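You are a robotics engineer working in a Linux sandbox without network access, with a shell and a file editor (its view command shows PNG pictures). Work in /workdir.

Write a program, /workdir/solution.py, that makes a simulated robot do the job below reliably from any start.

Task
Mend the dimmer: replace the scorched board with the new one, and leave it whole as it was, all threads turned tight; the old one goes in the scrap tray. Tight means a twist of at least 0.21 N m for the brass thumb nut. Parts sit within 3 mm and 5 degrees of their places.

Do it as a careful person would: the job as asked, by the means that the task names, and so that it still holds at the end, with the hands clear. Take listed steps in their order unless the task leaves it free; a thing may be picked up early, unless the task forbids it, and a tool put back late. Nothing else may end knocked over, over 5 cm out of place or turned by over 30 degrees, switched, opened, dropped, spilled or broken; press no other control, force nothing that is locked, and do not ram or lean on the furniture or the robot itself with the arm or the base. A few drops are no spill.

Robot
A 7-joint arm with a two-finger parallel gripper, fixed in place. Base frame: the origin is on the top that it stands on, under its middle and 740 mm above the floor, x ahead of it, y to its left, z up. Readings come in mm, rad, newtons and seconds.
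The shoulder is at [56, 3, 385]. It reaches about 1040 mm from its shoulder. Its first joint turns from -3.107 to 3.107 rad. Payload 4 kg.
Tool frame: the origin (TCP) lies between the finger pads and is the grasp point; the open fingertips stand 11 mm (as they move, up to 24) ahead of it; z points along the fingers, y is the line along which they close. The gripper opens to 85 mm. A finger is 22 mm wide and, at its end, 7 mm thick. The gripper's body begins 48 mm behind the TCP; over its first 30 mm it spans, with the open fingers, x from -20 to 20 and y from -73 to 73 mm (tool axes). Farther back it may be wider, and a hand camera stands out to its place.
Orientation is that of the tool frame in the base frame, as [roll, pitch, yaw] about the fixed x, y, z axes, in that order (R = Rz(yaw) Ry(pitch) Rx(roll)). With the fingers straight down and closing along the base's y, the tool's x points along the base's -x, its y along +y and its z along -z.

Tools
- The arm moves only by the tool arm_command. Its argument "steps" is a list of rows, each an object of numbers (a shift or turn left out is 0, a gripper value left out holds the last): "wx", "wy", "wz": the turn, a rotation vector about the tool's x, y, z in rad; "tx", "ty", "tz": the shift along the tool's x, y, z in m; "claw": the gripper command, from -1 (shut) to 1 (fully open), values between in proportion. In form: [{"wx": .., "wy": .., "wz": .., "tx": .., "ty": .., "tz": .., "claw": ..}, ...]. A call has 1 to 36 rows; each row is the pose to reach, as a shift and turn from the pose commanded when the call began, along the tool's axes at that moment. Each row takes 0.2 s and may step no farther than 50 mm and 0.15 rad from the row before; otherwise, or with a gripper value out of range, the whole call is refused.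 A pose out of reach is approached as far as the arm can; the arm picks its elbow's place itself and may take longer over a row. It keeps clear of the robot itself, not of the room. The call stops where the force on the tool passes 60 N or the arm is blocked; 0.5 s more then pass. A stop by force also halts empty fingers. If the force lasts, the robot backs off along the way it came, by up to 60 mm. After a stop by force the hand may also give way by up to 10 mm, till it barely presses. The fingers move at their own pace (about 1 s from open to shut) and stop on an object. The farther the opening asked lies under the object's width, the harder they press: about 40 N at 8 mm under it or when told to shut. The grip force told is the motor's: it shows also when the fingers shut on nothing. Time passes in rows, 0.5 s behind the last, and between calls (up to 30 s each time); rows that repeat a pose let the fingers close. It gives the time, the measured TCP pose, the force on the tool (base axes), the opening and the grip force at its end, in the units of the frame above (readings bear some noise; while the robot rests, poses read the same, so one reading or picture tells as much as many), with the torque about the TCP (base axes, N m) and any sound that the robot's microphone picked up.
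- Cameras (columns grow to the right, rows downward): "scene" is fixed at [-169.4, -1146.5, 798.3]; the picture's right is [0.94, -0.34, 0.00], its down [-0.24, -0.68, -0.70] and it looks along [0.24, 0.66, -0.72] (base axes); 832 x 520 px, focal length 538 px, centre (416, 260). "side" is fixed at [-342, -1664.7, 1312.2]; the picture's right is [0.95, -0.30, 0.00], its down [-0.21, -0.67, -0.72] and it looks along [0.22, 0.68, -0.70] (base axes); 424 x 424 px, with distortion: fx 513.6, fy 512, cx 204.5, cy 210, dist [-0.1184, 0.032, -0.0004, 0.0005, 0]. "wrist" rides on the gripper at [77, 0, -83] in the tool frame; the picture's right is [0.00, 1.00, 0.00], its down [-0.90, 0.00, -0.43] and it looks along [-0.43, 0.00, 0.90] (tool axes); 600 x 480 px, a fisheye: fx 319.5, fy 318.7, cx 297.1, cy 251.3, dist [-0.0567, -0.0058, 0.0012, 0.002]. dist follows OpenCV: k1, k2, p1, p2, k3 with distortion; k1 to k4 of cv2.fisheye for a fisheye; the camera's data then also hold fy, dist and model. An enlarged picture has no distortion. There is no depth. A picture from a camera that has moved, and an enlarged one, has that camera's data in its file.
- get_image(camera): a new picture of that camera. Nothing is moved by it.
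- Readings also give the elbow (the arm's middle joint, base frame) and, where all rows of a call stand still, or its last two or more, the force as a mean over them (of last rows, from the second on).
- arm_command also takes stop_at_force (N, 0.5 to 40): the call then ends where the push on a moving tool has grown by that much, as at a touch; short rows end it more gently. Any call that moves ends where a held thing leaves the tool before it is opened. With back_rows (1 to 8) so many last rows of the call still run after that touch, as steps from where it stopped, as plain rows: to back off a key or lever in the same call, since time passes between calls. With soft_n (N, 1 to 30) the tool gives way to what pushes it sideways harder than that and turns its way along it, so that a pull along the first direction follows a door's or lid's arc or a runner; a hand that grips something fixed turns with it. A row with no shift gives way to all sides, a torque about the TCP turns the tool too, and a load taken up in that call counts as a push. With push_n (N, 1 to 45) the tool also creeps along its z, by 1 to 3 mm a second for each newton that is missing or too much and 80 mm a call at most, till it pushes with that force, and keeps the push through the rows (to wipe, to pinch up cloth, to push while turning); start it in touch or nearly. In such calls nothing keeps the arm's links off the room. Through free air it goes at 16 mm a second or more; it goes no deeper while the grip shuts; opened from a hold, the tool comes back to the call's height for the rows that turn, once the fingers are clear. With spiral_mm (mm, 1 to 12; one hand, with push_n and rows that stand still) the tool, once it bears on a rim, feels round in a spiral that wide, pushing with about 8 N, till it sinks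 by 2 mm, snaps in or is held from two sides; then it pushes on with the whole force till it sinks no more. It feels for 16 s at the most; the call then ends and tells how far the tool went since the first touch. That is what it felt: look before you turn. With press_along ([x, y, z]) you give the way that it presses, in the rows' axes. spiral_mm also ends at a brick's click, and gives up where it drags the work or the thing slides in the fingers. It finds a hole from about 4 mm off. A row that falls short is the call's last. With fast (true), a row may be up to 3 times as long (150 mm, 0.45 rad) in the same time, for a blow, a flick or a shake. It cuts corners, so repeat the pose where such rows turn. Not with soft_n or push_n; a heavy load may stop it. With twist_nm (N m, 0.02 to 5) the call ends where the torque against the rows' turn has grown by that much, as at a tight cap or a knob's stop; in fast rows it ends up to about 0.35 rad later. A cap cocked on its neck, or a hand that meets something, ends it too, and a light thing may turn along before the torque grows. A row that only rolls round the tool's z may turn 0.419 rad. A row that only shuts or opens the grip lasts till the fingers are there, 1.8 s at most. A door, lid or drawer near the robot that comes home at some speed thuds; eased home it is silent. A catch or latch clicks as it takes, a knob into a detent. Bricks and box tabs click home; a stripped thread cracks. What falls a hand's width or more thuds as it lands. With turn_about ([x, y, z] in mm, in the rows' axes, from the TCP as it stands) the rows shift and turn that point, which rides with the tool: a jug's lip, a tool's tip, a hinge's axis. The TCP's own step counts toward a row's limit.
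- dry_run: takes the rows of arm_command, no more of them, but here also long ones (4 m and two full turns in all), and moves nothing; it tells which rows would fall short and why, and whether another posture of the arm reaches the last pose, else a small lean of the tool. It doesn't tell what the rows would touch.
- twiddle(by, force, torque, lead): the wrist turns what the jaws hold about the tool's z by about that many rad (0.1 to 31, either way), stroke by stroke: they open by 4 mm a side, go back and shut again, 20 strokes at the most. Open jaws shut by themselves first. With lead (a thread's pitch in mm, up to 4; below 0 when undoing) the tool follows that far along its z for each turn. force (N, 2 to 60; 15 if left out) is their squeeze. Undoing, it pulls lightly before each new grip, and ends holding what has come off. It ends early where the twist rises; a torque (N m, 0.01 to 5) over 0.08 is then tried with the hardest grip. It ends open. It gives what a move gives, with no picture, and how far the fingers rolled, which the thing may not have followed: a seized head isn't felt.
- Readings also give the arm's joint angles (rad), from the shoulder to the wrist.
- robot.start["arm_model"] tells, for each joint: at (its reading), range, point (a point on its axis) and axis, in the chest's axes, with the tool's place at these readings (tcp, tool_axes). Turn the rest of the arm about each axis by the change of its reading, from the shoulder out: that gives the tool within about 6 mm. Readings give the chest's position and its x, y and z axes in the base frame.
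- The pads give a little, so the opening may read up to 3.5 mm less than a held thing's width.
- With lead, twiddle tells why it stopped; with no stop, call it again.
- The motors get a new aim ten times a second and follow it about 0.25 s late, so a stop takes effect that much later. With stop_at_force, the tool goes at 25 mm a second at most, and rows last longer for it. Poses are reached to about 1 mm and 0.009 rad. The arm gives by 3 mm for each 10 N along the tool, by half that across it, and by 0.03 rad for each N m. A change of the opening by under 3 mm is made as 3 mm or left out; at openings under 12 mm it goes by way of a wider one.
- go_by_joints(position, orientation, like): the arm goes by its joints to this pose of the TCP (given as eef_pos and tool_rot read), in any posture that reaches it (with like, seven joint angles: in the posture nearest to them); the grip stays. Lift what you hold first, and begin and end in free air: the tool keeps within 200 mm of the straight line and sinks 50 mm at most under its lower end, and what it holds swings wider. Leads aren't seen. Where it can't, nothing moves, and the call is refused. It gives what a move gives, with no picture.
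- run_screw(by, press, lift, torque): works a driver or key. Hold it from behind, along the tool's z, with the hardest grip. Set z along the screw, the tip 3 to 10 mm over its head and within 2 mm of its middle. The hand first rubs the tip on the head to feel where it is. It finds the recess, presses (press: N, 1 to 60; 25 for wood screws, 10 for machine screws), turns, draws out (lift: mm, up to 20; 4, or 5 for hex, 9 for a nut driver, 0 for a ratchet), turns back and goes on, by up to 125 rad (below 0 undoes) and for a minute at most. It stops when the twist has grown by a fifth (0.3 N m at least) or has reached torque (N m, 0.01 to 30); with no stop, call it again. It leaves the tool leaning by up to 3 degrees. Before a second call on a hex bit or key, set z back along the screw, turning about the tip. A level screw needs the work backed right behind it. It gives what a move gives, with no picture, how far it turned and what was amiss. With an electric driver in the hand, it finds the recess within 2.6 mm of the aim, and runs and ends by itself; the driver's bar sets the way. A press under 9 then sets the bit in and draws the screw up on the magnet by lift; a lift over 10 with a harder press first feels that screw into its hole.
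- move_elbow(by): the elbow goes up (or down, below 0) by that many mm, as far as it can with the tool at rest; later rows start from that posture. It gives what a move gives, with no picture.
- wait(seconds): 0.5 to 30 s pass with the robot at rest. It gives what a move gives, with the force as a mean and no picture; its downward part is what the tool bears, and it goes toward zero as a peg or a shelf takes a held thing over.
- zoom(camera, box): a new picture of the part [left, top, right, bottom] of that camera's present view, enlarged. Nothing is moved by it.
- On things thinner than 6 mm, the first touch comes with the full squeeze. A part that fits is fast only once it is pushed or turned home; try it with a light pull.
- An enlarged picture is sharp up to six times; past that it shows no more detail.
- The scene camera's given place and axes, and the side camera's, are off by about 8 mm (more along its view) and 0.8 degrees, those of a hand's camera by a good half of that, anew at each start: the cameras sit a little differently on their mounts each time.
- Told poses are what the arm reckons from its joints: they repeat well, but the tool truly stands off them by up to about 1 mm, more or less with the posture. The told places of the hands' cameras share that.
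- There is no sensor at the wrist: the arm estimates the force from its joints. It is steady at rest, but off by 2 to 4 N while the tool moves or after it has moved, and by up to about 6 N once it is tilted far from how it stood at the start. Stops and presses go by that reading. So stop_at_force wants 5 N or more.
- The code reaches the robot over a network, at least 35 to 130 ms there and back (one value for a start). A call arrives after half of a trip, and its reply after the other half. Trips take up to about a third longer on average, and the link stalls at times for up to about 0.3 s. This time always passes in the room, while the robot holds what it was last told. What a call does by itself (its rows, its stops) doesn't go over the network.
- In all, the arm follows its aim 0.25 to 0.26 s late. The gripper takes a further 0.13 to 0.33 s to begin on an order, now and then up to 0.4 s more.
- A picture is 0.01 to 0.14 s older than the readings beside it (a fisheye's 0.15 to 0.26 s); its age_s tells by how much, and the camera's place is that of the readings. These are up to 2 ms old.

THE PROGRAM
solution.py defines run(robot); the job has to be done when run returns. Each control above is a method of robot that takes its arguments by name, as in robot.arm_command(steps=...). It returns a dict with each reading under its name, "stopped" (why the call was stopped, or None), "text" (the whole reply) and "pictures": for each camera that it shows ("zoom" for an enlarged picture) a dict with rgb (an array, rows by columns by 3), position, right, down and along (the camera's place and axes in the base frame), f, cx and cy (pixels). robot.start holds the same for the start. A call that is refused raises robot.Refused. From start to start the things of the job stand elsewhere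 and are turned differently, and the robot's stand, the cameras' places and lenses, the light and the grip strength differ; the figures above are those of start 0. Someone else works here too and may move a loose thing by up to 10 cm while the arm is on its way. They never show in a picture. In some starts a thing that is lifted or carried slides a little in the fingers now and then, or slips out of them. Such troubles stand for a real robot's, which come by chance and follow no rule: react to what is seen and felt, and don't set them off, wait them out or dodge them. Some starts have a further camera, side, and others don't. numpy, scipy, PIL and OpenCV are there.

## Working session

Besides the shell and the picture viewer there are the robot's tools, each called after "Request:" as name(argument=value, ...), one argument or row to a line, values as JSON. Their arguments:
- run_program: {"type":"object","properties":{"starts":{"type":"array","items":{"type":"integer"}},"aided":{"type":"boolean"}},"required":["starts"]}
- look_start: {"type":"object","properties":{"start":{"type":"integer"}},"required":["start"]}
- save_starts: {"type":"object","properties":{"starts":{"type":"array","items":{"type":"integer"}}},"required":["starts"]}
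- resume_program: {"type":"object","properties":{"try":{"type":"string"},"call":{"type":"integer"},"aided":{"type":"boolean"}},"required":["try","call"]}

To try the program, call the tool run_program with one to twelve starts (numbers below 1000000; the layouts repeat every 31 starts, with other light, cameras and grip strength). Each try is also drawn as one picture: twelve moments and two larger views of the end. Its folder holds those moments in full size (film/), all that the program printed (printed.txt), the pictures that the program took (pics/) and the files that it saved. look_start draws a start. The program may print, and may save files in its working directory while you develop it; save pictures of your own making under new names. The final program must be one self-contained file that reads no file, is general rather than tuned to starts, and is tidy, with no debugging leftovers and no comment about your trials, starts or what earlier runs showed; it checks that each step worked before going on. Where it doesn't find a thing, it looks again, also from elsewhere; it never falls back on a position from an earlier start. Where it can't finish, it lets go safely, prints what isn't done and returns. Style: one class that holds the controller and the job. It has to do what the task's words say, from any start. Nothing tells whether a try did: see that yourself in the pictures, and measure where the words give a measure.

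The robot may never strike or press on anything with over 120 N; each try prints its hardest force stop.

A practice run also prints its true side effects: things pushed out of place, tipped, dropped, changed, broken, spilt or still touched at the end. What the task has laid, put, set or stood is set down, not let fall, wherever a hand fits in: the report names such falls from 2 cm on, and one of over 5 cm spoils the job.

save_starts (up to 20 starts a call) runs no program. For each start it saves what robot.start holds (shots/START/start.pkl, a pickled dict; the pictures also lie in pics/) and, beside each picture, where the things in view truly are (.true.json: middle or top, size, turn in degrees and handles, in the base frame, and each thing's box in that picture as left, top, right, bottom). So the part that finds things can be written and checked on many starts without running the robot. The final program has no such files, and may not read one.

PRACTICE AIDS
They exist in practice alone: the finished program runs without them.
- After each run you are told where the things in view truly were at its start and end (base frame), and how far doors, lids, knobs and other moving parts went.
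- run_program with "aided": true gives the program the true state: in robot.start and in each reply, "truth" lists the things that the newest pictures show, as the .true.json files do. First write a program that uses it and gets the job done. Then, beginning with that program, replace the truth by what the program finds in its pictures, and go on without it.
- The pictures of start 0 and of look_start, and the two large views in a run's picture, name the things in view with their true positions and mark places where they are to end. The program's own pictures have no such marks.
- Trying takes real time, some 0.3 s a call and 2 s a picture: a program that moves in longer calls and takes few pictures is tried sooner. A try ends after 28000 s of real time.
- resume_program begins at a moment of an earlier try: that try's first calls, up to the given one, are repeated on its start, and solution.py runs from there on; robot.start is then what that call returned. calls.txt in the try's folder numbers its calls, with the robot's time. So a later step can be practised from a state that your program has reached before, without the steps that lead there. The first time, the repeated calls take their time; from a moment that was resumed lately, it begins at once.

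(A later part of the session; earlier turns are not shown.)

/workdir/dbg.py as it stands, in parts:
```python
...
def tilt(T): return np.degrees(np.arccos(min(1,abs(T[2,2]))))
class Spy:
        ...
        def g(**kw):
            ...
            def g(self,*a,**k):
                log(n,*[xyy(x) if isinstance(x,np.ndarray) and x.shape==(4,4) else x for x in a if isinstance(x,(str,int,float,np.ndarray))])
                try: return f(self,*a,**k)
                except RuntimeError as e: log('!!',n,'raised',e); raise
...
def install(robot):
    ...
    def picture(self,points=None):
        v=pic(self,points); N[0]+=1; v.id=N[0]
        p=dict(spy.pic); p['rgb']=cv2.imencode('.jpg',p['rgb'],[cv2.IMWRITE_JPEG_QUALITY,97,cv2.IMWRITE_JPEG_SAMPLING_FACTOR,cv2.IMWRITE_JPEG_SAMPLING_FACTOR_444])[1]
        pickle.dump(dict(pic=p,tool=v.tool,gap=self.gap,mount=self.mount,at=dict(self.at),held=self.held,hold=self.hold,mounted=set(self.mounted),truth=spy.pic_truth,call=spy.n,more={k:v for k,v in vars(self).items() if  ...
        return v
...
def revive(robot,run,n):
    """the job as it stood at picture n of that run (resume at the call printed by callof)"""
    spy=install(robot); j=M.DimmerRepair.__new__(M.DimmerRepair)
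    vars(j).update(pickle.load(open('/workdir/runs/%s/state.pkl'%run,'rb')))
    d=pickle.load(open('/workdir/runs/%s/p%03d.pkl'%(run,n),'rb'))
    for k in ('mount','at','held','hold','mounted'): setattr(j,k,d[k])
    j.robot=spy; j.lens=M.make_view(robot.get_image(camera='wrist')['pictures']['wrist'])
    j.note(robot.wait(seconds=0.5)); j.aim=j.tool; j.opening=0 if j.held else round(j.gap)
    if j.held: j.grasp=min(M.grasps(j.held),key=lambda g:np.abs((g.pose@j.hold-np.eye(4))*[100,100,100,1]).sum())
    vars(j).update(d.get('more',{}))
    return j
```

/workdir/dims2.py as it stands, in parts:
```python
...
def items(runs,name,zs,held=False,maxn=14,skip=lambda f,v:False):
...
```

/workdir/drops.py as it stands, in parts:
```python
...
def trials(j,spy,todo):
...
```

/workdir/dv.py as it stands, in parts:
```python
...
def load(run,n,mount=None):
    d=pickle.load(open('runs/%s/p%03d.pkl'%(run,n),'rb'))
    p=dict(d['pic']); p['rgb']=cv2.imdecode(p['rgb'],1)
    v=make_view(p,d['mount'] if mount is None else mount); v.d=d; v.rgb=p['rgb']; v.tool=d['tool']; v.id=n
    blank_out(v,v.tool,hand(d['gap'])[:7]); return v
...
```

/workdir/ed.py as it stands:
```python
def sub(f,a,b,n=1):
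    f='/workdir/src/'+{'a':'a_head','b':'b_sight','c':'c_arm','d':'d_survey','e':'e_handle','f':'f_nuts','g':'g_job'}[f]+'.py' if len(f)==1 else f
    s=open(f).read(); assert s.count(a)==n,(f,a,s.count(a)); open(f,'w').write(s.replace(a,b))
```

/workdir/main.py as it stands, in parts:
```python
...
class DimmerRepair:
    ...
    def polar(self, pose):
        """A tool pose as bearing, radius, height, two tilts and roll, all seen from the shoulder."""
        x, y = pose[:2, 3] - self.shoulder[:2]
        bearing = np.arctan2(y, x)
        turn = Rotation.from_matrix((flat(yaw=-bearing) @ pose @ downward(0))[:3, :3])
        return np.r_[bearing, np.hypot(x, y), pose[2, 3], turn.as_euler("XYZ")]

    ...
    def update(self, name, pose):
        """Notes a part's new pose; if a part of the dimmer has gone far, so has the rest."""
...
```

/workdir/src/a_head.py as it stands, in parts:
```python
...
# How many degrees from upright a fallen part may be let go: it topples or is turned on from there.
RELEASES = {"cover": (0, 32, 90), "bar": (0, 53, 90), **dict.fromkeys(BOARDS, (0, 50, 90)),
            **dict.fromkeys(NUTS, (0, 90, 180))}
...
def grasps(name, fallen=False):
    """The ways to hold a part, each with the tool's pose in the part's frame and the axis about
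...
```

```bash
cd /workdir && cat src/c_arm.py src/d_survey.py
```

```text
class DimmerRepair:
    """Drives the arm through the repair. A step that goes wrong raises RuntimeError."""

    def __init__(self, robot):
        start = robot.start
        self.robot = robot
        self.shoulder = np.r_[start["arm_model"]["point"][0][:2], 0] + start["chest position"]
        self.offsets = [np.zeros(3)]
        self.note(start)
        self.lens = make_view(start["pictures"]["wrist"])
        self.offsets = [self.lens.told[:3, 3] - carry(self.tool, CAMERA)]
        self.note(start)
        self.camera, self.mount = inv(self.tool) @ self.lens.told, np.zeros(6)
        self.aim, self.opening = self.tool, 85
        self.at, self.mounted = {}, set(SEATS) - {"new board"}
        self.fallen, self.spots, self.claims = set(), {}, {}
        self.held = self.hold = self.grasp = self.bias = None
        self.ground = np.zeros((2 * MAP_SPAN // CELL,) * 2, np.float32)
        self.mat = self.bench = self.ground > 0

    # ------------------------------------------------------------------------------- the arm

    def note(self, reply):
        """Keeps a reply's readings, with the tool's place as the wrist camera's data reckon it."""
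        place = reply["eef_pos"] + np.mean(self.offsets, axis=0)
        self.tool = frame(place, Rotation.from_euler("xyz", reply["tool_rot"]).as_rotvec())
        self.gap, self.joints, self.resting = reply["finger_gap"], reply["joint angles"], False
        return reply

    @staticmethod
    def rows(changes, opening):
        keys = ("tx", "ty", "tz", "wx", "wy", "wz", "claw")
        return [dict(zip(keys, np.r_[change[:3] / 1000, change[3:], opening / 42.5 - 1].tolist()))
                for change in changes]

    def send(self, changes, **options):
        """One call of the arm, to changes from the present aim; returns why it stopped, or None."""
        reply = self.note(self.robot.arm_command(steps=self.rows(changes, self.opening), **options))
        self.aim = nudged(self.aim, changes[-1])
        miss = change_between(self.aim, self.tool)
        if reply["stopped"] or "push_n" in options or norm(miss[:3]) > 3 or norm(miss[3:]) > 0.03:
            self.aim = self.tool
        short = "near the robot's body" if "robot's body" in reply["text"] else "out of reach"
        return reply["stopped"] or (short if norm(miss[:3]) > 8 else None)

    def follow(self, poses, **options):
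        for first in range(0, len(poses), 20):
            changes = [change_between(self.aim, pose) for pose in poses[first:first + 20]]
            if norm(changes[0][:3]) > 49 or norm(changes[0][3:]) > 0.149:
                changes.insert(0, changes[0] / 2)
            stopped = self.send(changes, **options)
            if stopped:
                return stopped
        return None

    def line(self, start, goal, step=45):
        """The poses, one for each row, of a straight move; with a part in the hand it is gentler."""
        change = change_between(start, goal)
        step = min(step, 22) if self.held else step
        count = int(max(norm(change[:3]) / step, norm(change[3:]) / 0.135)) + 1
        return [nudged(start, change * (index + 1) / count) for index in range(count)]

    def move(self, goal):
        return self.follow(self.line(self.aim, goal))

    def creep(self, goal, force, step=2.5):
        """Goes straight and slowly, and stops where the push has grown by that force."""
        return self.follow(self.line(self.aim, goal, step), stop_at_force=force)

    def settle(self, goal):
        """Brings the tool exactly to a pose nearby, in free air."""
        for _ in range(4):
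            if self.move(goal):
                raise RuntimeError("the hand was stopped on its approach")
            miss = change_between(self.aim, self.tool)
            if norm(miss[:2]) + 90 * abs(miss[5]) < 0.6 and norm(miss[3:5]) < 0.008:
                return
            self.aim = nudged(self.aim, miss / 2)

    def jaws(self, opening):
        if opening != self.opening:
            self.opening = opening
            self.send([np.zeros(6)])

    def polar(self, pose):
        """A tool pose as bearing, radius, height, two tilts and roll, all seen from the shoulder."""
        x, y = pose[:2, 3] - self.shoulder[:2]
        bearing = np.arctan2(y, x)
        turn = Rotation.from_matrix((flat(yaw=-bearing) @ pose @ downward(0))[:3, :3])
        return np.r_[bearing, np.hypot(x, y), pose[2, 3], turn.as_euler("XYZ")]

    def from_polar(self, bearing, radius, height, *angles):
        turn = Rotation.from_euler("XYZ", angles).as_rotvec()
        return flat(*self.shoulder[:2], 0, bearing) @ frame((radius, 0, height), turn) @ downward(0)

    def crossing(self, goal):
        """A level way from above the aim to above the goal: straight, but wide of the stand, and
        rolling the way that keeps the last joint within its range."""
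        start, end = self.polar(self.aim), self.polar(goal)
        start[5] = self.joints[6] + wrap(start[5] - self.joints[6])
        start[2] = end[2] = max(start[2], end[2])
        sweep = (end[0] - start[0]) / np.pi
        count = 50
        for _ in range(2):
            shares = np.linspace(0, 1, count + 1)
            way = start + shares[:, None] * (end - start)
            chord = np.sinc(sweep) / (shares * np.sinc(shares * sweep) / end[1]
                                      + (1 - shares) * np.sinc((1 - shares) * sweep) / start[1])
            way[:, 1] = np.maximum(chord, min(start[1], end[1], 330))
            poses = [self.from_polar(*place) for place in way]
            steps = np.array([change_between(*pair) for pair in zip(poses, poses[1:])])
            pace = max(norm(steps[:, :3], axis=1).max() / 42, norm(steps[:, 3:], axis=1).max() / 0.13)
            count = int(pace * count) + 1
        return poses

    def route(self, goal):
        """The way to a goal: up, across just high enough to clear everything, and down."""
        poses, points = self.crossing(goal), self.load_points()
        heights = np.maximum(widened(self.heights(), 14), 45)
        for _ in range(3):
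            lack = np.clip(12 - min(self.headroom(pose, points, heights) for pose in poses), 0, 120)
            poses = [self.reachable(raised(pose, lack)) for pose in poses]
        poses = [self.aim, *poses, goal]
        return [pose for pair in zip(poses, poses[1:]) for pose in self.line(*pair)]

    def wrist_is_flipped(self):
        return abs(self.joints[4]) > 1.9

    def rearrange(self):
        """Brings the arm into its plain posture, with the elbow away from the stand's mast."""
        bearing, *_, roll = self.polar(self.aim)
        away = 0.6 if bearing > 0.9 else 0
        self.note(self.robot.go_by_joints(
            position=self.aim[:3, 3].tolist(),
            orientation=Rotation.from_matrix(self.aim[:3, :3]).as_euler("xyz").tolist(),
            like=[bearing - away, self.joints[1], -away, self.joints[3], 0, abs(self.joints[5]), roll]))
        self.aim = self.tool

    def travel(self, goal):
        for attempt in range(4):
            if self.wrist_is_flipped():
                self.follow(self.route(self.from_polar(self.polar(self.aim)[0], 470, 450, 0, 0, 0)))
                self.rearrange()
            elif abs(np.sin(self.joints[1]) * np.sin(self.joints[2])) > 0.45:
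                self.note(self.robot.move_elbow(by=120))
            stopped = self.follow(self.route(goal))
            self.check_grip()
            if not stopped and (attempt or not self.wrist_is_flipped()):
                return
            if stopped and "body" in stopped:
                self.rearrange()
            elif stopped and not self.wrist_is_flipped():
                break
        raise RuntimeError(f"the arm was stopped on its way ({stopped})")

    # ------------------------------------------------------------------------ room and reach

    def bodies(self, names):
        return [(self.at[name], body) for name in names for body in SHAPES[name]]

    def standing(self, *apart_from):
        """The names of the parts that stand on the bench or on the chassis."""
        return [name for name in self.at if name != self.held and name not in apart_from]

    def heights(self, *apart_from, shrink=0):
        """A map of how high things stand on the bench. It errs on the large side for the things
        that were only mapped; shrink takes some of that off."""
        bodies = self.bodies(self.standing(*apart_from)) + [(flat(), body) for body in STAND]
        return stamp(-widened(-self.ground, shrink), bodies, 2)

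    def load_points(self):
        """Points on the hand and on what it holds, in the tool frame."""
        points = hand_skin(round(self.gap))
        return np.r_[points, carry(self.hold, skin(SHAPES[self.held]))] if self.held else points

    @staticmethod
    def headroom(pose, points, heights):
        placed = carry(pose, points)
        return (placed[:, 2] - heights[cells(placed)]).min()

    def reachable(self, pose):
        """The tool pose, shifted toward or away from the shoulder if the wrist cannot get there."""
        wrist = carry(pose, WRIST) - self.shoulder
        out = norm(wrist[:2])
        limits = np.sqrt(np.maximum(WRIST_RANGE ** 2 - max(wrist[2], 0) ** 2, 0))
        return flat(*wrist[:2] * (np.clip(out, *limits) / out - 1)) @ pose

    def workable(self, pose, points, heights, rise=LIFT, slack=0):
        """Whether the tool can stand at that pose, clear of everything, and go straight up."""
        beyond = max(distance(one, self.reachable(one)) for one in (pose, raised(pose, rise)))
        roll_limit = np.interp(np.pi - tilt(pose), (0.75, 0.85, 1.03, 1.05), (2.45, 1.6, 1.6, -9))
        return (beyond < 0.01 + slack and abs(self.polar(pose)[5]) < roll_limit + slack / 20
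                and self.headroom(pose, points, heights) > 1 - slack)

    # --------------------------------------------------------------------------------- looking

    def picture(self, points=None):
        """A wrist picture with the arm at rest, enlarged round the points where that helps."""
        if not self.resting:
            self.note(self.robot.wait(seconds=0.5))
            self.resting = True
        limits = np.array(self.lens.usable.shape[::-1])
        low, high = np.zeros(2), limits
        if points is not None:
            self.lens.pose = nudged(self.tool @ self.camera, self.mount)
            pixels = project(self.lens, points)
            middle = np.clip((pixels.min(0) + pixels.max(0)) / 2, 50, limits - 50)
            half = np.maximum(np.ptp(pixels, axis=0) / 2 + 18, 50)
            low, high = np.maximum(middle - half, 0), np.minimum(middle + half, limits)
        shot = None
        if (high - low).max() < 380:
            box = np.r_[low, high].astype(int).tolist()
            shot = self.robot.zoom(camera="wrist", box=box)["pictures"]["zoom"]
        if shot is None or shot["f"] < self.lens.focal[0]:
            shot = self.robot.get_image(camera="wrist")["pictures"]["wrist"]
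        view = make_view(shot, self.mount)
        view.tool = view.told @ inv(self.camera)
        view.tool[:3, 3] = view.told[:3, 3] - view.tool[:3, :3] @ CAMERA
        if len(self.offsets) < 12:
            self.offsets.append(view.tool[:3, 3] - self.tool[:3, 3] + np.mean(self.offsets, axis=0))
        blank_out(view, view.tool, hand(self.gap)[:7])
        return view

    def surroundings(self):
        """A whole wrist picture in which what the hand holds does not count."""
        view = self.picture()
        if self.held:
            blank_out(view, view.tool @ self.hold, SHAPES[self.held])
        return view

    def viewpoint(self, name, ranges, yaws, sidesteps=(0,)):
        """A free tool pose from which the camera looks at the part, over the bench if it can be."""
        target = carry(self.at[name], (0, 0, size(name)[2] * (0.3 if name == "chassis" else 1)))
        heights, points = widened(self.heights(), 10), self.load_points()
        for limits in (heights + 999 * ~self.bench, heights):
            for length, lean, yaw, side in product(ranges, (0, 0.2, -0.2, 0.45, -0.4), yaws, sidesteps):
                tool = downward(yaw, lean)
                tool[:3, 3] = target - carry(tool @ self.camera, (side, -0.05 * length, length))
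                if self.workable(raised(tool, -10), points, limits, 40):
                    return tool
        raise RuntimeError(f"there is no room to look at the {name}")

    def facing(self, name, turn=0):
        """Tool yaws to look at a part with: along it first, and the easiest on the wrist first."""
        bearing = self.polar(self.at[name])[0]
        along = 0 if name in NUTS else wrap(2 * (heading(self.at[name]) - bearing)) / 2
        return bearing + along + turn + np.array([0, np.pi, -np.pi / 2, np.pi / 2])

    # ------------------------------------------------------------------------------ the survey

    @staticmethod
    def seen_as_mat(views, points):
        masks = [cv2.erode(colour_mask(view, "mat"), np.ones((3, 3), np.uint8)) for view in views]
        return np.any([sample(mask, project(view, points)) for mask, view in zip(masks, views)], axis=0)

    def map_mat(self, views):
        """Maps where the mat shows and, from its outline, the bench top."""
        mat = self.seen_as_mat(views, COARSE).astype(np.uint8)
        mat = cv2.morphologyEx(mat, cv2.MORPH_OPEN, np.ones((3, 3), np.uint8))
        _, labels, stats, _ = cv2.connectedComponentsWithStats(mat)
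        areas = np.r_[0, stats[1:, cv2.CC_STAT_AREA]]
        large = (areas > 0.1 * areas.max())[labels]
        if not large.any():
            raise RuntimeError("the bench is not in sight")
        bench = cv2.fillConvexPoly(np.zeros_like(mat), cv2.convexHull(cv2.findNonZero(large * mat)), 1)
        self.mat, self.bench = (np.kron(image, np.ones((3, 3))) > 0 for image in (mat & bench, bench))

    def map_heights(self, views):
        """Maps what else stands on the bench. Space counts as filled where no view shows the mat
        through it and filled space lies just below."""
        self.map_mat(views)
        known = self.bodies(self.standing()) + [(flat(), body) for body in STAND]
        known = stamp(np.zeros_like(self.ground), known, 22) > 0
        filled = (inland((inland(self.bench) > 12) & ~self.mat & ~known) > 7)[1::3, 1::3]
        allowed, tops = (self.bench & ~known)[1::3, 1::3], np.zeros(filled.shape, np.float32)
        for level in range(0, 290, 10):
            filled = (cv2.dilate(filled.astype(np.uint8), np.ones((3, 3), np.uint8)) > 0) & allowed
            filled[filled] = ~self.seen_as_mat(views, COARSE[filled] + (0, 0, level))
            tops[filled] = level + 10
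        self.ground = widened(np.kron(cv2.medianBlur(tops, 3), np.ones((3, 3), np.float32)), 4)
        self.mat = (self.mat | known) & self.bench

    def overview(self, scene=None):
        """Takes pictures from high up, spread over the part of the bench that is within reach.
        Given a view of the whole scene to start from, it maps the bench as it goes."""
        middle = self.polar(self.bench_middle())[0]
        stations = [self.from_polar(middle + side / radius, radius, 460, 0, -lean, 0) @ flat(*-CAMERA)
                    for radius, lean in ((340, 0), (570, 0.45), (790, 0.45))
                    for side in (-285, -95, 95, 285)]
        heights, points = widened(self.heights(), 30), self.load_points()
        stations = [tool for tool in stations if self.workable(tool, points, heights, 0)]
        views = []
        while True:
            depth = inland(self.bench)
            choices = [index for index, tool in enumerate(stations)
                       if depth[cells(carry(tool, CAMERA))] > 90]
            if not choices:
                return views
            self.travel(stations.pop(min(choices, key=lambda i: distance(stations[i], self.tool))))
            views.append(self.surroundings())
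            if scene:
                self.map_mat([scene] + views)

    def bench_middle(self):
        return flat(*(np.argwhere(self.bench).mean(0) * CELL - MAP_SPAN))

    def assembly(self, name):
        """The parts that are looked for together with that one."""
        together = name == "chassis" or name in self.mounted
        return ["chassis", *sorted(self.mounted)] if together else [name]

    def twins(self, name):
        """The poses of the parts that look like that one."""
        return [self.at[other] for pair in (NUTS, BOARDS) for other in pair
                if name in pair and other in self.standing(name)]

    def spot(self, name, views, span):
        """Looks for a part, by its colours, within span of where it was last known."""
        names = self.assembly(name)
        last = self.at[names[0]]
        yaws = np.arange(0, 360, 4) if names[0] in BOARDS else np.arange(-90, 90, 3)
        yaws = heading(last) + np.radians([0] if names[0] in NUTS else yaws)
        bodies = [(inv(last) @ pose, body) for pose, body in self.bodies(names)]
        pose, score = search(views, bodies, last, span, yaws, self.twins(names[0]))
        if score > 0.25 and mismatch(names[0], pose, last) > 9:
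            self.update(names[0], pose)
        return score > 0.25

    def survey(self):
        """Finds the dimmer, the new board and the tray, and maps the bench round them."""
        self.at = {}
        scene = make_view(self.robot.get_image(camera="scene")["pictures"]["scene"])
        self.map_mat([scene])
        views = self.overview(scene)
        middle = self.bench_middle()
        self.at = {"bench": flat(), "tray": middle, "new board": middle}
        self.place_dimmer(middle)
        if not all(self.spot(name, views, 650) for name in ("chassis", "tray", "new board")):
            raise RuntimeError("the dimmer, the new board and the tray were not all found")
        self.map_heights(views)
        close_views = self.calibrate()
        self.locate("tray")
        self.locate("new board")
        for view in views:
            view.pose = nudged(view.told, self.mount)
        self.map_heights(views)
        self.find_card_end(views + close_views)

    def place_dimmer(self, chassis):
        self.at.update({"chassis": chassis, **{name: chassis @ SEATS[name] for name in self.mounted}})

    def calibrate(self):
        """Works out how the wrist camera truly sits, from several looks at the closed dimmer."""
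        self.locate("cover")
        model = SHAPES["cover"][:2] + [solid(x, 0, 76.4, 87, 28.9) for x in (-STUD_X, STUD_X)]
        bearing, views = self.polar(self.at["cover"])[0], []
        for turn, length, side in ((0, 340, 0), (-1, 230, 60), (-2.1, 210, 0), (-0.6, 260, -90),
                                   (0.5, 175, 0), (1.2, 250, 80), (2.1, 210, 0)):
            yaws = bearing + turn * np.array([1, 0.7, 0.4])
            self.travel(self.viewpoint("cover", (length, length + 50, 400), yaws, (side, 0)))
            views.append(self.picture(carry(self.at["cover"], corners("cover"))))
        for reach, doubt in ((12, (8, 8, 6, 0.02, 0.02, 0.03)), (2, (1, 1, 1, 0.005, 0.005, 0.005))):
            cover = self.at["cover"]
            fits = [(view, fit([view], model, cover, doubt, reach)) for view in views]
            fits = [(view, result) for view, result in fits if result.quality > 0.55]
            if len(fits) < 5:
                raise RuntimeError("the dimmer did not show clearly enough to calibrate on")

            def misses(values):
                pose, parts = cover @ flat(*values[6:8], 0, values[8]), []
                for view in views:
                    view.pose = nudged(view.told, values[:6])
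                for view, seen in fits:
                    error = project(view, carry(pose, seen.edges[:, :3])) - seen.pixels
                    parts.append((error * seen.normals).sum(1)[seen.found])
                return np.concatenate(parts)

            best = least_squares(misses, np.r_[self.mount, 0, 0, 0], loss="soft_l1", f_scale=0.3,
                                 x_scale=[1, 1, 1, 0.003, 0.003, 0.003, 1, 1, 0.003])
            if np.median(np.abs(misses(best.x))) > 0.4:
                raise RuntimeError("the looks at the dimmer do not agree")
            self.mount = best.x[:6]
            self.update("cover", cover @ flat(*best.x[6:8], 0, best.x[8]))
        return views

    def find_card_end(self, views):
        """Turns the chassis's frame so that the end with the yellow CARD END label is its -x."""
        label = lattice(np.arange(-70, -34, 2), np.r_[-57:-44:2, 45:58:2], [24]).reshape(-1, 3)
        ways = [self.at["chassis"] @ flat(yaw=yaw) for yaw in (0, np.pi)]
        yellow = np.zeros(2)
        for (index, way), view in product(enumerate(ways), views):
            points = carry(way, label)
            shown = ~hidden(view.pose[:3, 3], points, self.bodies(self.mounted))
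            yellow[index] += (sample(colour_mask(view, "yellow"), project(view, points)) * shown).sum()
        if yellow.max() < 20 + 3 * yellow.min():
            raise RuntimeError("the label at the card end was not seen")
        self.place_dimmer(ways[yellow.argmax()])

    def update(self, name, pose):
        """Notes a part's new pose; if a part of the dimmer has gone far, so has the rest."""
        shift = pose @ inv(self.at[name])
        shift[2, 3] = 0
        if name in ("chassis", "cover") or mismatch(name, shift @ self.at[name], self.at[name]) > 4:
            for part in self.assembly(name):
                self.at[part] = shift @ self.at[part]
        self.at[name] = pose

    def sight(self, name, pose, doubt=LEVEL, reach=4, least=0.45):
        """Fits a part, expected at that pose, to a new picture from where the arm stands."""
        view = self.picture(carry(pose, corners(name)))
        others = self.bodies(self.standing(name))
        if self.held:
            others += [(view.tool @ self.hold, body) for body in SHAPES[self.held]]
        result = fit([view], SHAPES[name], pose, doubt, reach, others)
        if result.quality < least:
            raise RuntimeError(f"the {name} does not show where it should")
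        return result.pose

    def measure(self, name, **options):
        screwed_on = name in NUTS and name in self.mounted
        pose = self.sight(name, self.at[name], ON_THREAD if screwed_on else LEVEL, **options)
        if screwed_on:
            pose[2, 3] = SEATS[name][2, 3] + np.clip(pose[2, 3] - SEATS[name][2, 3], 0, THREAD_LENGTH + 2)
        self.update(name, pose)

    def locate(self, name):
        """Goes and finds out exactly where a part is now, looking past what the hand holds."""
        if name in self.fallen:
            return self.locate_fallen(name)
        near = 190 if name in NUTS or self.held in NUTS else 270
        sidesteps = {None: (0,), "cover": (170, -170)}.get(self.held, (110, -110))
        for extra, turn in ((0, 0), (0, 0), (60, 1.2), (0, 0), (60, -1.2), (0, 0)):
            if turn < 0 and not self.spot(name, self.overview(), 650):
                continue
            ranges = near + extra + np.array([0, 60, 130])
            self.travel(self.viewpoint(name, ranges, self.facing(name, turn), sidesteps))
            with suppress(RuntimeError):
                return self.measure(name, reach=9, least=0.7)
            expected = self.at[name]
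            if self.spot(name, [self.surroundings()], 140) and distance(self.at[name], expected) < 40:
                with suppress(RuntimeError):
                    return self.measure(name, reach=9)
        if name in SEATS and name not in self.mounted:
            self.fallen.add(name)
        raise RuntimeError(f"the {name} was not found")

    def look_round(self, name, turn, enlarged):
        """Pictures of a part from three sides."""
        ranges, views = 250 + size(name)[0] / 2 + np.array([0, 70, 140]), []
        for side in (-1.9, 0, 1.9):
            yaws = self.polar(self.at[name])[0] + turn + side * np.array([1, 0.6, 0.3])
            self.travel(self.viewpoint(name, ranges, yaws))
            views.append(self.picture(carry(self.at[name], corners(name)) if enlarged else None))
        return views

    def locate_fallen(self, name):
        """Finds a part that has fallen, in whatever attitude it lies and on whatever."""
        main = SHAPES[name][0]
        middle = flat(z=-(main.bottom + main.top) / 2)
        for turn, span in ((0, 150), (0.4, 650), (-0.4, 150)):
            views = self.overview() if span > 150 else self.look_round(name, turn, False)
            self.at[name] = search_fallen(views, name, self.at[name], span, self.twins(name)) @ middle
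            views = self.look_round(name, -turn, name in NUTS)
            centre = search_fallen(views, name, self.at[name], 60, self.twins(name))
            others, results = self.bodies(self.standing(name)), []
            for roll, yaw in product((0, 90, 180, 270), (0, np.pi)):
                rough = fit(views, SHAPES[name], centre @ rolled(roll) @ flat(yaw=yaw) @ middle, FREE, 7, others)
                results.append(fit(views, SHAPES[name], rough.pose, FREE, 4, others))
            best = max(results, key=lambda result: result.quality)
            if best.quality > 0.5:
                pose = best.pose
                if name in NUTS:
                    pose = pose @ flat(yaw=np.arctan2(-pose[2, 0], pose[2, 1]))
                if tilt(pose) < 0.1 and abs(pose[2, 3]) < 2.5:
                    pose = flat(*pose[:2, 3], 0, heading(pose))
                    self.fallen.discard(name)
                self.at[name] = pose
                return
        raise RuntimeError(f"the fallen {name} was not found")

    def confirm(self, name):
        """Sees whether a part has been moved. Past a held part, small shifts cannot be told."""
        known = dict(self.at)
        self.locate(name)
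        if mismatch(name, self.at[name], known[name]) < 10:
            self.at = known
```

```bash
cd /workdir && cat src/e_handle.py src/f_nuts.py src/g_job.py src/z_end.py; cat ed.py build.sh t_g.py
```

```text
    # -------------------------------------------------------------------------------- planning

    def free_spots(self, name):
        """Level poses on clear mat for a part to wait at, the roomiest and handiest first."""
        length, width, height = size(name)
        claimed = np.zeros_like(self.ground)
        for points in (points for other, points in self.claims.items() if other != name):
            claimed[cells(points[points[:, 2] < height + 8])] = 1
        depth = inland(self.bench)
        bare = self.mat & (depth > 20) & (self.heights(name) < 1)
        room, unclaimed = inland(bare), inland(bare & (widened(claimed, 6) < 1))
        places = COARSE[::3, ::3].reshape(-1, 3)
        radii = norm(places[:, :2] - self.shoulder[:2], axis=1)
        places = places[(room[cells(places)] > width / 2) & (depth[cells(places)] > 90)
                        & (radii > 260) & (radii < 700)]
        footprint = filling(solid(0, 0, 0, 0, length, width), 12, [0])
        yaws = np.radians(np.arange(0, 360, 90 if name in NUTS else 10))
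        under = cells(np.array([places[:, None] + carry(flat(yaw=yaw), footprint) for yaw in yaws]))
        margins, spare = room[under].min(2), unclaimed[under].min(2)
        costs = norm(places - self.at["chassis"][:3, 3], axis=1) - 10 * np.minimum(spare, 45)
        if name in self.fallen:
            costs = costs / 10 - np.minimum(margins, 140)
        elif name in self.spots:
            turns = np.abs(wrap(yaws - heading(self.spots[name])))[:, None]
            costs = norm(places - self.spots[name][:3, 3], axis=1) + 50 * turns
        rows, columns = np.nonzero(margins > 7)
        best = np.argsort((costs + 900 * (spare <= 7))[rows, columns])[:1500]
        return [flat(*places[columns[index]], yaws[rows[index]]) for index in best]

    def places(self, name, site):
        """The poses in which a part may be set down on the bench, the tray or the chassis."""
        if site == "bench":
            return self.free_spots(name)
        if site == "tray":
            return [self.at[site] @ flat(x, 0, 4, yaw) for x in (0, -14, 14) for yaw in (0, np.pi)]
        seat = self.at[site] @ SEATS[name]
        if name not in NUTS:
            return [seat]
        poses = [seat @ flat(z=THREAD_LENGTH, yaw=yaw) for yaw in np.radians(np.arange(0, 360, 30))]
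        return sorted(poses, key=lambda pose: abs(self.polar(pose @ self.grasp.pose)[5]))

    def plan(self, name, site):
        """The plainest grasp that serves both where the part is and on the site, with the site
        and the place on it. If no one grasp does, the part has to stop on the bench first; a
        fallen part is put there as nearly upright as the hand can turn it."""
        choices = sorted(grasps(name, name in self.fallen), key=lambda grasp: grasp.cost
                         + 0.1 * abs(self.polar(self.at[name] @ grasp.pose)[5]))
        if self.held:
            choices = [SimpleNamespace(**{**vars(self.grasp), "pose": inv(self.hold)})]
        stops = [(site, 0), ("bench", 0)]
        if name in self.fallen:
            stops = [("bench", angle) for angle in np.radians(RELEASES[name])]
        slack = 4 if self.held else 0
        for shrink, (stop, angle) in product((0, 24), dict.fromkeys(stops)):
            heights, spots = self.heights(name, shrink=shrink), self.places(name, stop)
            for grasp, side in product(choices, {angle, -angle}):
                points = hand_skin(grasp.opening)
                if self.held or self.workable(self.at[name] @ grasp.pose, points, heights):
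                    attitude = lying(name, side * grasp.axis)
                    if carry(attitude @ grasp.pose, points)[:, 2].min() < 1 - slack:
                        continue
                    for spot in spots:
                        if self.workable(spot @ attitude @ grasp.pose, points, heights, slack=slack):
                            return grasp, stop, spot @ attitude
        raise RuntimeError(f"there is no way to move the {name}")

    def reserve(self):
        """Goes through the job in thought and claims the room that each move will need, so that
        no part is put down in the way of a later one."""
        closed, bare = self.at, self.ground
        order = (*NUTS, "cover", "bar", *BOARDS)
        for name in (*BOARDS, "cover", "bar", *NUTS):
            self.at = {part: closed[part] for part in closed if part not in order[:order.index(name)]}
            site = {"old board": "tray", "new board": "chassis"}.get(name, "bench")
            with suppress(RuntimeError):
                grasp, site, goal = self.plan(name, site)
                points = np.r_[carry(grasp.pose, hand_skin(grasp.opening)), skin(SHAPES[name])]
                self.claims[name] = np.r_[carry(closed[name], points), carry(goal, points)]
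                if site == "bench":
                    self.spots[name] = goal
                    self.ground = stamp(self.ground.copy(), [(goal, body) for body in SHAPES[name]], 6)
        self.at, self.ground = closed, bare

    # -------------------------------------------------------------------------------- handling

    def check_grip(self):
        if self.held and abs(self.gap - self.grasp.width) > 5:
            name, last = self.held, self.tool @ self.hold
            self.at[name], self.held = flat(*last[:2, 3], 0, heading(last)), None
            self.fallen.add(name)
            raise RuntimeError(f"the {name} is not between the fingers")

    def seen_hold(self):
        """How the part appears to sit in the fingers now, or None if it does not show clearly."""
        self.check_grip()
        view = self.picture(carry(self.tool @ self.hold, corners(self.held)))
        near, far = (fit([view], SHAPES[self.held], view.tool @ self.hold, IN_HAND, reach,
                         self.bodies(self.standing()), view.tool @ flat(z=16)) for reach in (3, 10))
        best = far if far.quality > near.quality + 0.06 else near
        return inv(view.tool) @ best.pose if best.quality > 0.45 else None

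    def check_hold(self):
        """Notes how the part sits in the fingers, as it may slide; tells whether that showed."""
        seen = self.seen_hold()
        if seen is not None:
            self.hold = seen @ self.bias
        return seen is not None

    def straddle(self, name, grasp):
        """Lowers the open fingers round a part, after a last look at it from close by."""
        self.jaws(grasp.opening)
        self.travel(backed(self.at[name] @ grasp.pose, HOVER))
        self.measure(name)
        tool = self.at[name] @ grasp.pose
        self.settle(backed(tool, 28))
        if self.creep(tool, 10, 5) and distance(self.tool, tool) > 2:
            raise RuntimeError(f"something is in the way of the fingers at the {name}")
        self.settle(tool)

    def take(self, name, grasp):
        """Notes that the shut fingers hold the part, and by how much the camera misjudges that."""
        if abs(self.gap - grasp.width) > 5:
            raise RuntimeError(f"the fingers missed the {name}")
        miss = change_between(self.at[name] @ grasp.pose, self.tool) * (1, 0, 1, 0, 1, 0)
        self.held, self.grasp, self.hold = name, grasp, inv(nudged(grasp.pose, miss))
        self.mounted.discard(name)
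        self.bias = np.eye(4)
        seen = self.seen_hold()
        if seen is not None and mismatch(name, seen, self.hold) < 3:
            self.bias = inv(seen) @ self.hold

    def slide_out(self):
        """Draws the held part out from under the stand's plate, should it reach under it."""
        part = carry(self.aim @ self.hold, skin(SHAPES[self.held]))
        if not covers(STAND[0], part, 8).any():
            return
        self.move(raised(self.aim, 5))
        points, heights = self.load_points(), self.heights()
        shifts = sorted(lattice(*[np.arange(-72, 73, 4)] * 2, [0]).reshape(-1, 3), key=norm)
        ways = [flat(*shift) @ self.aim for shift in shifts if not covers(STAND[0], part + shift, 8).any()]
        self.creep(next((way for way in ways if self.workable(way, points, heights)), ways[0]), 10, 5)

    def pick(self, name, grasp):
        """Grips a part and lifts it, gently till it is off whatever guides it."""
        on_bench = carry(self.at[name], corners(name))[:, 2].min() < 2.5
        self.straddle(name, grasp)
        self.jaws(0)
        self.take(name, grasp)
        if on_bench:
            return self.slide_out()
        if self.creep(raised(self.aim, ENTRY[name] + 3), 25, 5):
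            self.check_grip()
            raise RuntimeError(f"the {name} is stuck")
        self.check_hold()
        self.move(raised(self.aim, max(STUD_TOP + 15 - (self.tool @ self.hold)[2, 3], 0)))

    def lower(self, goal, entry):
        """Lowers the held part to the goal, feeling for its guides where it catches on them; entry
        is the height at which it meets them. If it does not get there, it is lifted free again."""
        def above():
            return raised(goal, entry + 4) @ inv(self.hold)

        def gap():
            return (self.tool @ self.hold)[2, 3] - goal[2, 3]

        if self.creep(above(), 9, 5):
            return False
        self.settle(above())
        for _ in range(3):
            self.creep(raised(self.aim, -gap() - 6), 5, 1.25)
            self.check_grip()
            if entry and gap() > 0.9 and self.held not in BOARDS:
                self.check_hold()
            if entry and gap() > 0.9:
                self.send([np.zeros(6)] * 3, push_n=6, spiral_mm=3, press_along=(-self.aim[2, :3]).tolist())
            cocked = norm(change_between(above(), self.tool)[3:]) > 0.06
            if not entry or gap() < 0.9 or cocked:
                break
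        if -4 < gap() < (1.6 if entry else 5):
            return True
        self.check_hold()
        if self.creep(above(), 20):
            name = self.held
            self.let_go(self.tool @ self.hold)
            raise RuntimeError(f"the {name} has jammed")
        return False

    def let_go(self, pose):
        self.jaws(self.grasp.opening)
        self.at[self.held], self.held = pose, None
        self.move(backed(self.aim, HOVER))

    def set_down(self, site):
        """Puts the held part down on the site, or else on the bench, and checks that it sits there.
        Returns which of the two it was, or None if the part is not yet upright."""
        name = self.held
        if site != "bench" and name not in self.fallen:
            self.confirm("cover" if name in NUTS else "bar" if name == "cover" else site)
        _, site, goal = self.plan(name, site)
        guided = site == "chassis"
        self.travel(raised(goal, STUD_TOP + 30 - goal[2, 3] if guided else HOVER) @ inv(self.hold))
        if not self.check_hold() and site != "bench":
            return self.set_down("bench")
        if guided and name in NUTS:
            goal = raised(self.sight("stud", raised(goal, -THREAD_LENGTH)), THREAD_LENGTH)
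        if not self.lower(goal, ENTRY[name] * guided):
            if site != "bench":
                return self.set_down("bench")
            self.mat[cells(carry(goal, skin(SHAPES[name])))] = False
            raise RuntimeError(f"something is in the way of the {name}")
        self.let_go(goal)
        if tilt(goal) > 0.01:
            return None
        self.fallen.discard(name)
        seen = self.sight(name, goal, ON_THREAD if name in NUTS else LEVEL, 4 if guided else 9)
        if guided and mismatch(name, seen, goal) > 3.5:
            self.at[name] = seen
            raise RuntimeError(f"the {name} does not sit in its place")
        if guided:
            self.mounted.add(name)
        return site

    def transfer(self, name, site):
        for _ in range(5):
            if not self.held:
                if site == "chassis" and name not in NUTS and name not in self.fallen:
                    self.locate(site)
                self.locate(name)
                self.pick(name, self.plan(name, site)[0])
            if self.set_down(site) == site:
                return
        raise RuntimeError(f"the {name} could not be brought to the {site}")

    # -------------------------------------------------------------------------------- the nuts

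    def take_stance(self, name, way):
        """Straddles a nut at the start of the longest stroke that the hand can make round it,
        leaning as little as its reach allows. Returns the grasp and the stroke's angle."""
        heights, points = self.heights(), hand_skin(size(name)[0] + SPREAD)
        yaws = self.polar(self.at[name])[0] + way * np.linspace(-2.3, 2.3, 24)
        poses = [flat(*self.at[name][:3, 3], yaw) for yaw in yaws]
        for grasp in (grasp for grasp in grasps(name) if grasp.yaw == 0):
            free = [self.workable(pose @ grasp.pose, points, heights, HOVER + 10) for pose in poses]
            arcs = [list(arc) for usable, arc in groupby(range(len(free)), free.__getitem__) if usable]
            arc = max(arcs, key=len, default=[])
            if len(arc) > 10:
                self.at[name] = poses[arc[0]]
                self.straddle(name, grasp)
                return grasp, yaws[arc[-1]] - yaws[arc[0]]
        raise RuntimeError(f"there is no room to turn the {name}")

    def swing(self, name, angle, opening, rise=0, **options):
        """Sets the fingers, then swings the tool round the nut's axis, anticlockwise from above."""
        centre = carry(inv(self.aim), self.at[name][:3, 3])
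        upright = self.aim[2, 2] < -0.999
        axis = np.array([0, 0, -1]) if upright else self.aim[2, :3]
        count = int(abs(angle) / (0.41 if upright else 0.14)) + 1
        changes = []
        for share in np.arange(count + 1) / count:
            turn = axis * angle * share
            orbit = 0 if upright else centre - Rotation.from_rotvec(turn).apply(centre)
            changes.append(np.r_[orbit + axis * rise * share, turn])
        self.opening, self.at[name] = opening, raised(self.at[name], rise)
        stopped = self.send(changes, **options)
        if stopped and not options:
            raise RuntimeError(f"the hand was stopped at the {name} ({stopped})")
        if opening < size(name)[0] and abs(self.gap - size(name)[0]) > 5:
            raise RuntimeError(f"the fingers missed the {name}")
        return stopped

    def backed_off(self, name):
        """How far a nut is above its seat."""
        return self.at[name][2, 3] - SEATS[name][2, 3]

    def unscrew(self, name):
        """Turns a nut off its thread, stroke by stroke, and lifts it off the stud."""
        self.locate(name)
        grasp, stroke = self.take_stance(name, 1)
        advance = PITCH * stroke / (2 * np.pi)
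        for _ in range(int((THREAD_LENGTH + 4) / advance)):
            self.swing(name, stroke, 0, np.clip(THREAD_LENGTH - self.backed_off(name), 0, advance))
            if self.backed_off(name) > THREAD_LENGTH - 0.01:
                gripped = self.aim
                if not self.creep(raised(gripped, ENTRY[name] + 4), 7):
                    self.at[name] = self.tool @ inv(grasp.pose)
                    return self.take(name, grasp)
                self.move(gripped)
            self.swing(name, -stroke, grasp.width + 9)
        raise RuntimeError(f"the {name} did not come off")

    def tighten(self, name):
        """Runs a nut down with a light grip, then turns it tight with the hardest one."""
        grasp, stroke = self.take_stance(name, -1)
        advance = PITCH * -stroke / (2 * np.pi)
        for _ in range(int((self.backed_off(name) + 1) / advance) + 1):
            self.swing(name, stroke, grasp.width - 3, -np.clip(self.backed_off(name), 0, advance))
            self.swing(name, -stroke, grasp.width + 9)
        self.move(raised(self.aim, HOVER))
        self.take_stance(name, -1)
        if self.backed_off(name) > 1.5:
            raise RuntimeError(f"the {name} has not run down to the cover")
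        start = self.aim
        for _ in range(4):
            tight = self.swing(name, -1.9, 0, twist_nm=TWIST)
            self.jaws(grasp.width + 9)
            self.settle(start)
            if tight:
                self.swing(name, -1, 0)
                self.jaws(grasp.opening)
                return self.move(raised(self.aim, HOVER))
        raise RuntimeError(f"the {name} turns without getting tight")

    # --------------------------------------------------------------------------------- the job

    def take_off(self, name):
        if name in NUTS and name in self.mounted:
            self.unscrew(name)
        if name in BOARDS:
            self.mounted.discard(name)
        self.transfer(name, "tray" if name in BOARDS else "bench")

    def put_on(self, name):
        if name not in self.mounted:
            self.transfer(name, "chassis")
        if name in NUTS:
            self.tighten(name)
        self.claims.pop(name, None)

    def back_off(self):
        """Frees the hand from whatever it is at, without letting go of a part that it carries."""
        with suppress(RuntimeError, self.robot.Refused):
            self.check_grip()
        if not self.held:
            self.jaws(max(self.opening, 50))
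        self.creep(self.reachable(raised(self.aim, 40)), 25, 5)

    def persist(self, step, *arguments):
        """Tries a step till it has worked, a few times at most; tells whether it has."""
        for _ in range(6):
            try:
                step(*arguments)
                return True
            except (RuntimeError, self.robot.Refused) as trouble:
                print(f"Trouble: {trouble}.")
                self.back_off()
        return False

    def run(self):
        steps = [("find the parts", self.survey), ("plan where parts can wait", self.reserve),
                 *[(f"take the {name} out", self.take_off, name)
                   for name in (*NUTS, "cover", "bar", "old board")],
                 *[(f"put the {name} in", self.put_on, name)
                   for name in ("new board", "bar", "cover", *NUTS)]]
        while steps and self.persist(*steps[0][1:]):
            steps.pop(0)
        if self.held:
            self.persist(self.set_down, "bench")
        self.back_off()
        print("Not done: " + "; ".join(step[0] for step in steps) if steps else "The dimmer is mended.")

def run(robot):
    DimmerRepair(robot).run()
def sub(f,a,b,n=1):
    f='/workdir/src/'+{'a':'a_head','b':'b_sight','c':'c_arm','d':'d_survey','e':'e_handle','f':'f_nuts','g':'g_job'}[f]+'.py' if len(f)==1 else f
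    s=open(f).read(); assert s.count(a)==n,(f,a,s.count(a)); open(f,'w').write(s.replace(a,b))
cd /workdir && cat src/*.py > main.py
from dv import *
import time
for n in ('cover','bar','new board','first nut'):
    t=time.time(); print(n,len(grasps(n)),len(GRIPS[n])*13,len(grasps(n,True)),'%.1fs'%(time.time()-t),lying(n,(0,0,0))[:3,3])
    for start in (90,180):
        here=lying(n,(np.radians(start),0,0)); G=[g for g in grasps(n,True) if carry(here@g.pose,hand_skin(g.opening))[:,2].min()>1 and (here@g.pose)[2,2]<-0.4]
        for a in range(0,181,5):
            ok=[(g,s) for g in G for s in (-1,1) if carry(lying(n,s*np.radians(a)*g.axis)@g.pose,hand_skin(g.opening))[:,2].min()>1]
            if ok: g,s=ok[0]; print('  from',start,len(G),'grasps; best',a,len(ok),'tool tilt pick %.0f release %.0f'%tuple(180-np.degrees(tilt(p@g.pose)) for p in (here,lying(n,s*np.radians(a)*g.axis))),'w',g.width); break
```

```bash
cd /workdir && python - <<'E'
from ed import sub
sub('a','"bar": (0, 53, 90)','"bar": (0, 56, 90)')
sub('e','''        choices = sorted(grasps(name, name in self.fallen), key=lambda grasp: grasp.cost
                         + 0.1 * abs(self.polar(self.at[name] @ grasp.pose)[5]))
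''','''        def awkwardness(grasp):
            tool = self.at[name] @ grasp.pose
            return grasp.cost + 0.1 * abs(self.polar(tool)[5]) + 9 * max(np.pi - tilt(tool) - 0.74, 0)

        choices = sorted(grasps(name, name in self.fallen), key=awkwardness)
''')
s=open('dbg.py').read()
s=s.replace("""    vars(j).update(d.get('more',{}))
    return j""","""    vars(j).update(d.get('more',{}))
    if not hasattr(j,'fallen') or 'fallen' not in d.get('more',{}): j.fallen=set()
    if j.held and not hasattr(j.grasp,'opening'): j.grasp=min(M.grasps(j.held),key=lambda g:np.abs((g.pose@j.hold-np.eye(4))*[100,100,100,1]).sum())
    return j""").replace("('grasp','opening','aim','spots','bias')","('grasp','opening','aim','spots','bias','fallen')")
open('dbg.py','w').write(s)
E
sh build.sh; python - <<'E'
import pickle
for n in range(46,54):
    d=pickle.load(open('/workdir/runs/031_start26/p%03d.pkl'%n,'rb')); print(n,d['call'],d['held'],d['mounted'],d['gap'])
print({k:v[:3,3].round() for k,v in d['at'].items()})
E
cat dv.py offjob.py; python t_g.py
```

```text
46 227 old board set() 24.2
47 232 old board set() 24.2
48 236 old board set() 24.2
49 245 None set() 44.1
50 248 None set() 44.1
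51 251 None set() 44.1
52 255 None set() 44.1
53 261 new board set() 21.8
{'bench': array([0., 0., 0.]), 'tray': array([748., 117.,   0.]), 'new board': array([235., 156.,   0.]), 'chassis': array([460.,  82.,   0.]), 'cover': array([675., -45.,   0.]), 'first nut': array([603., 225.,   0.]), 'old board': array([748., 117.,   4.]), 'bar': array([423., 207.,   0.]), 'second nut': array([315., 243.,   0.])}
"""dev helpers for the new run format"""
import pickle,glob,json,os,sys
from main import *
from mont import mont
np.set_printoptions(suppress=True,linewidth=200,precision=2)
def xyy(T): return np.r_[T[:3,3],np.degrees(heading(T))]
def load(run,n,mount=None):
    d=pickle.load(open('runs/%s/p%03d.pkl'%(run,n),'rb'))
    p=dict(d['pic']); p['rgb']=cv2.imdecode(p['rgb'],1)
    v=make_view(p,d['mount'] if mount is None else mount); v.d=d; v.rgb=p['rgb']; v.tool=d['tool']; v.id=n
    blank_out(v,v.tool,hand(d['gap'])[:7]); return v
def fits(run):
    out=[]
    with open('runs/%s/fits.pkl'%run,'rb') as f:
        while True:
            try: out.append(pickle.load(f))
            except EOFError: return out
def draw(v,f=None,w=600,txt=''):
    im=np.ascontiguousarray(v.rgb[:,:,::-1]).copy(); scale=w/im.shape[1]
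    cs,_=cv2.findContours(v.usable,cv2.RETR_LIST,cv2.CHAIN_APPROX_SIMPLE); cv2.drawContours(im,cs,-1,(255,255,0),1)
    im=cv2.resize(im,None,fx=scale,fy=scale,interpolation=cv2.INTER_CUBIC if scale>1 else cv2.INTER_AREA)
    for g in ([] if f is None else f if isinstance(f,list) else [f]):
      if hasattr(g,'edges'):
        for u,ok in zip(project(v,carry(g.pose,g.edges[:,:3])),g.found):
            cv2.circle(im,tuple(int(x) for x in ((u+.5)*scale-.5)*16),18,(255,0,255) if ok else (0,0,255),-1,cv2.LINE_AA,4)
      txt+=' %.2f'%g.quality
    cv2.putText(im,'%s'%v.id+txt,(6,22),0,.7,(0,255,255),2)
    return im
def refit(run,f):
    v=load(run,f['id']); b=f['bodies'] if f['name']=='?' else SHAPES[{'nut':'first nut','board':'old board'}.get(f['name'],f['name'])]
    return v,fit([v],b,f['prior'],f['doubt'],f['reach'],f['others'],f['pivot'])
def showfits(run,ids,cols=3,w=600):
    ims=[]; F=fits(run)
    for i in ids:
        fs=[f for f in F if f['id']==i]
        if fs: rs=[refit(run,f) for f in fs]; ims.append(draw(rs[0][0],[r[1] for r in rs],w))
        else: ims.append(draw(load(run,i),None,w))
    mont(ims,cols,'v/a.png',w)
def topmap(S,extra=()):
    g=S['ground']; im=np.zeros(g.shape+(3,),np.uint8); im[S['bench']]=(70,70,70); im[S['mat']]=(140,90,50)
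    h=stamp(g.copy(),[(S['at'][n],b) for n in S['at'] for b in SHAPES[n]]+[(flat(),b) for b in STAND],0)
    im[h>0]=cv2.applyColorMap(np.clip(h*.85,0,255).astype(np.uint8),cv2.COLORMAP_TURBO)[h>0]
    for p in extra: cv2.circle(im,tuple(int(c) for c in cells(np.array(p[:3],float))[::-1]),4,(255,255,255),-1)
    return im
if __name__=='__main__':
    showfits(sys.argv[1],[int(x) for x in sys.argv[4:]],int(sys.argv[2]),int(sys.argv[3]))
from dv import *
def offjob(run,n):
    j=DimmerRepair.__new__(DimmerRepair); vars(j).update(pickle.load(open('runs/%s/state.pkl'%run,'rb')))
    d=pickle.load(open('runs/%s/p%03d.pkl'%(run,n),'rb'))
    for k in ('mount','at','held','hold','mounted','tool','gap'): setattr(j,k,d[k])
    vars(j).update(d['more']); return j
def show(j,extra=()):
    S=dict(vars(j)); S['at']={k:v for k,v in j.at.items() if k!=j.held}; im=topmap(S,extra)
    m=np.array(cells(j.at['chassis'][:3,3])).clip(260,760); return np.ascontiguousarray(im[m[0]-260:m[0]+260,m[1]-260:m[1]+260])
cover 26 26 76 0.1s [0. 0. 0.]
  from 90 24 grasps; best 20 10 tool tilt pick 0 release 70 w 71
bar 26 26 80 0.1s [0. 0. 0.]
  from 90 26 grasps; best 55 6 tool tilt pick 0 release 35 w 11.8
new board 104 104 179 0.4s [0. 0. 0.]
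  from 90 44 grasps; best 0 20 tool tilt pick 62 release 28 w 22.3
first nut 156 156 420 0.4s [0. 0. 0.]
  from 90 36 grasps; best 0 6 tool tilt pick 62 release 28 w 29.5
  from 180 156 grasps; best 75 12 tool tilt pick 42 release 63 w 29.5
```

```bash
cd /workdir && cat > solution.py <<'E'
import sys; sys.path.insert(0,'/workdir')
import dbg, drops
def run(robot):
    j=dbg.revive(robot,'031_start26',50)
    drops.trials(j,j.robot,[('first nut',60,0,-50),('bar',60,45,0),('cover',70,50,0)])
E
python -c "import solution"; ls runs | tail -3
```

```text
031_start29
031_start30
031_start8
```

Request:
resume_program(
  try="031_start26",
  call=248,
  aided=true,
)

```text
start 26: the program ran to its end; ended at 704 s after 139 calls; force stops 0; side effects: none; picture: runs/032_start26/film.png
truly, at the start (base frame, mm): dimmer chassis middle [459.0, 83.0, 57.0], turned 47.0 degrees; new board middle [234.0, 157.0, 24.0], turned 123.0 degrees; vented cover middle [459.0, 83.0, 72.0], turned 47.0 degrees; brass thumb nut middle [395.0, 15.0, 103.0], turned 47.0 degrees; brass thumb nut middle [523.0, 152.0, 103.0], turned 47.0 degrees; scrap top [747.0, 119.0, 4.0], turned 3.0 degrees; scrap tray middle [747.0, 119.0, 13.0], turned 3.0 degrees
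truly, at the end (base frame, mm): dimmer chassis middle [459.0, 83.0, 57.0], turned 47.0 degrees; new board middle [234.0, 157.0, 24.0], turned 123.0 degrees; orange retaining bar middle [422.0, 208.0, 6.0], turned 40.0 degrees; vented cover middle [653.0, -96.0, 48.0], turned -1.0 degrees; brass thumb nut middle [603.0, 226.0, 8.0], turned -134.0 degrees; brass thumb nut middle [313.0, 244.0, 8.0], turned -64.0 degrees; scorched board middle [747.0, 119.0, 28.0], turned 3.0 degrees; scrap top [747.0, 119.0, 4.0], turned 3.0 degrees; scrap tray middle [747.0, 119.0, 13.0], turned 3.0 degrees
('first nut', 60, 0, -50) True
('bar', 60, 45, 0) True
drop failed ('cover', 70, 50, 0) the cover does not show where it should
```

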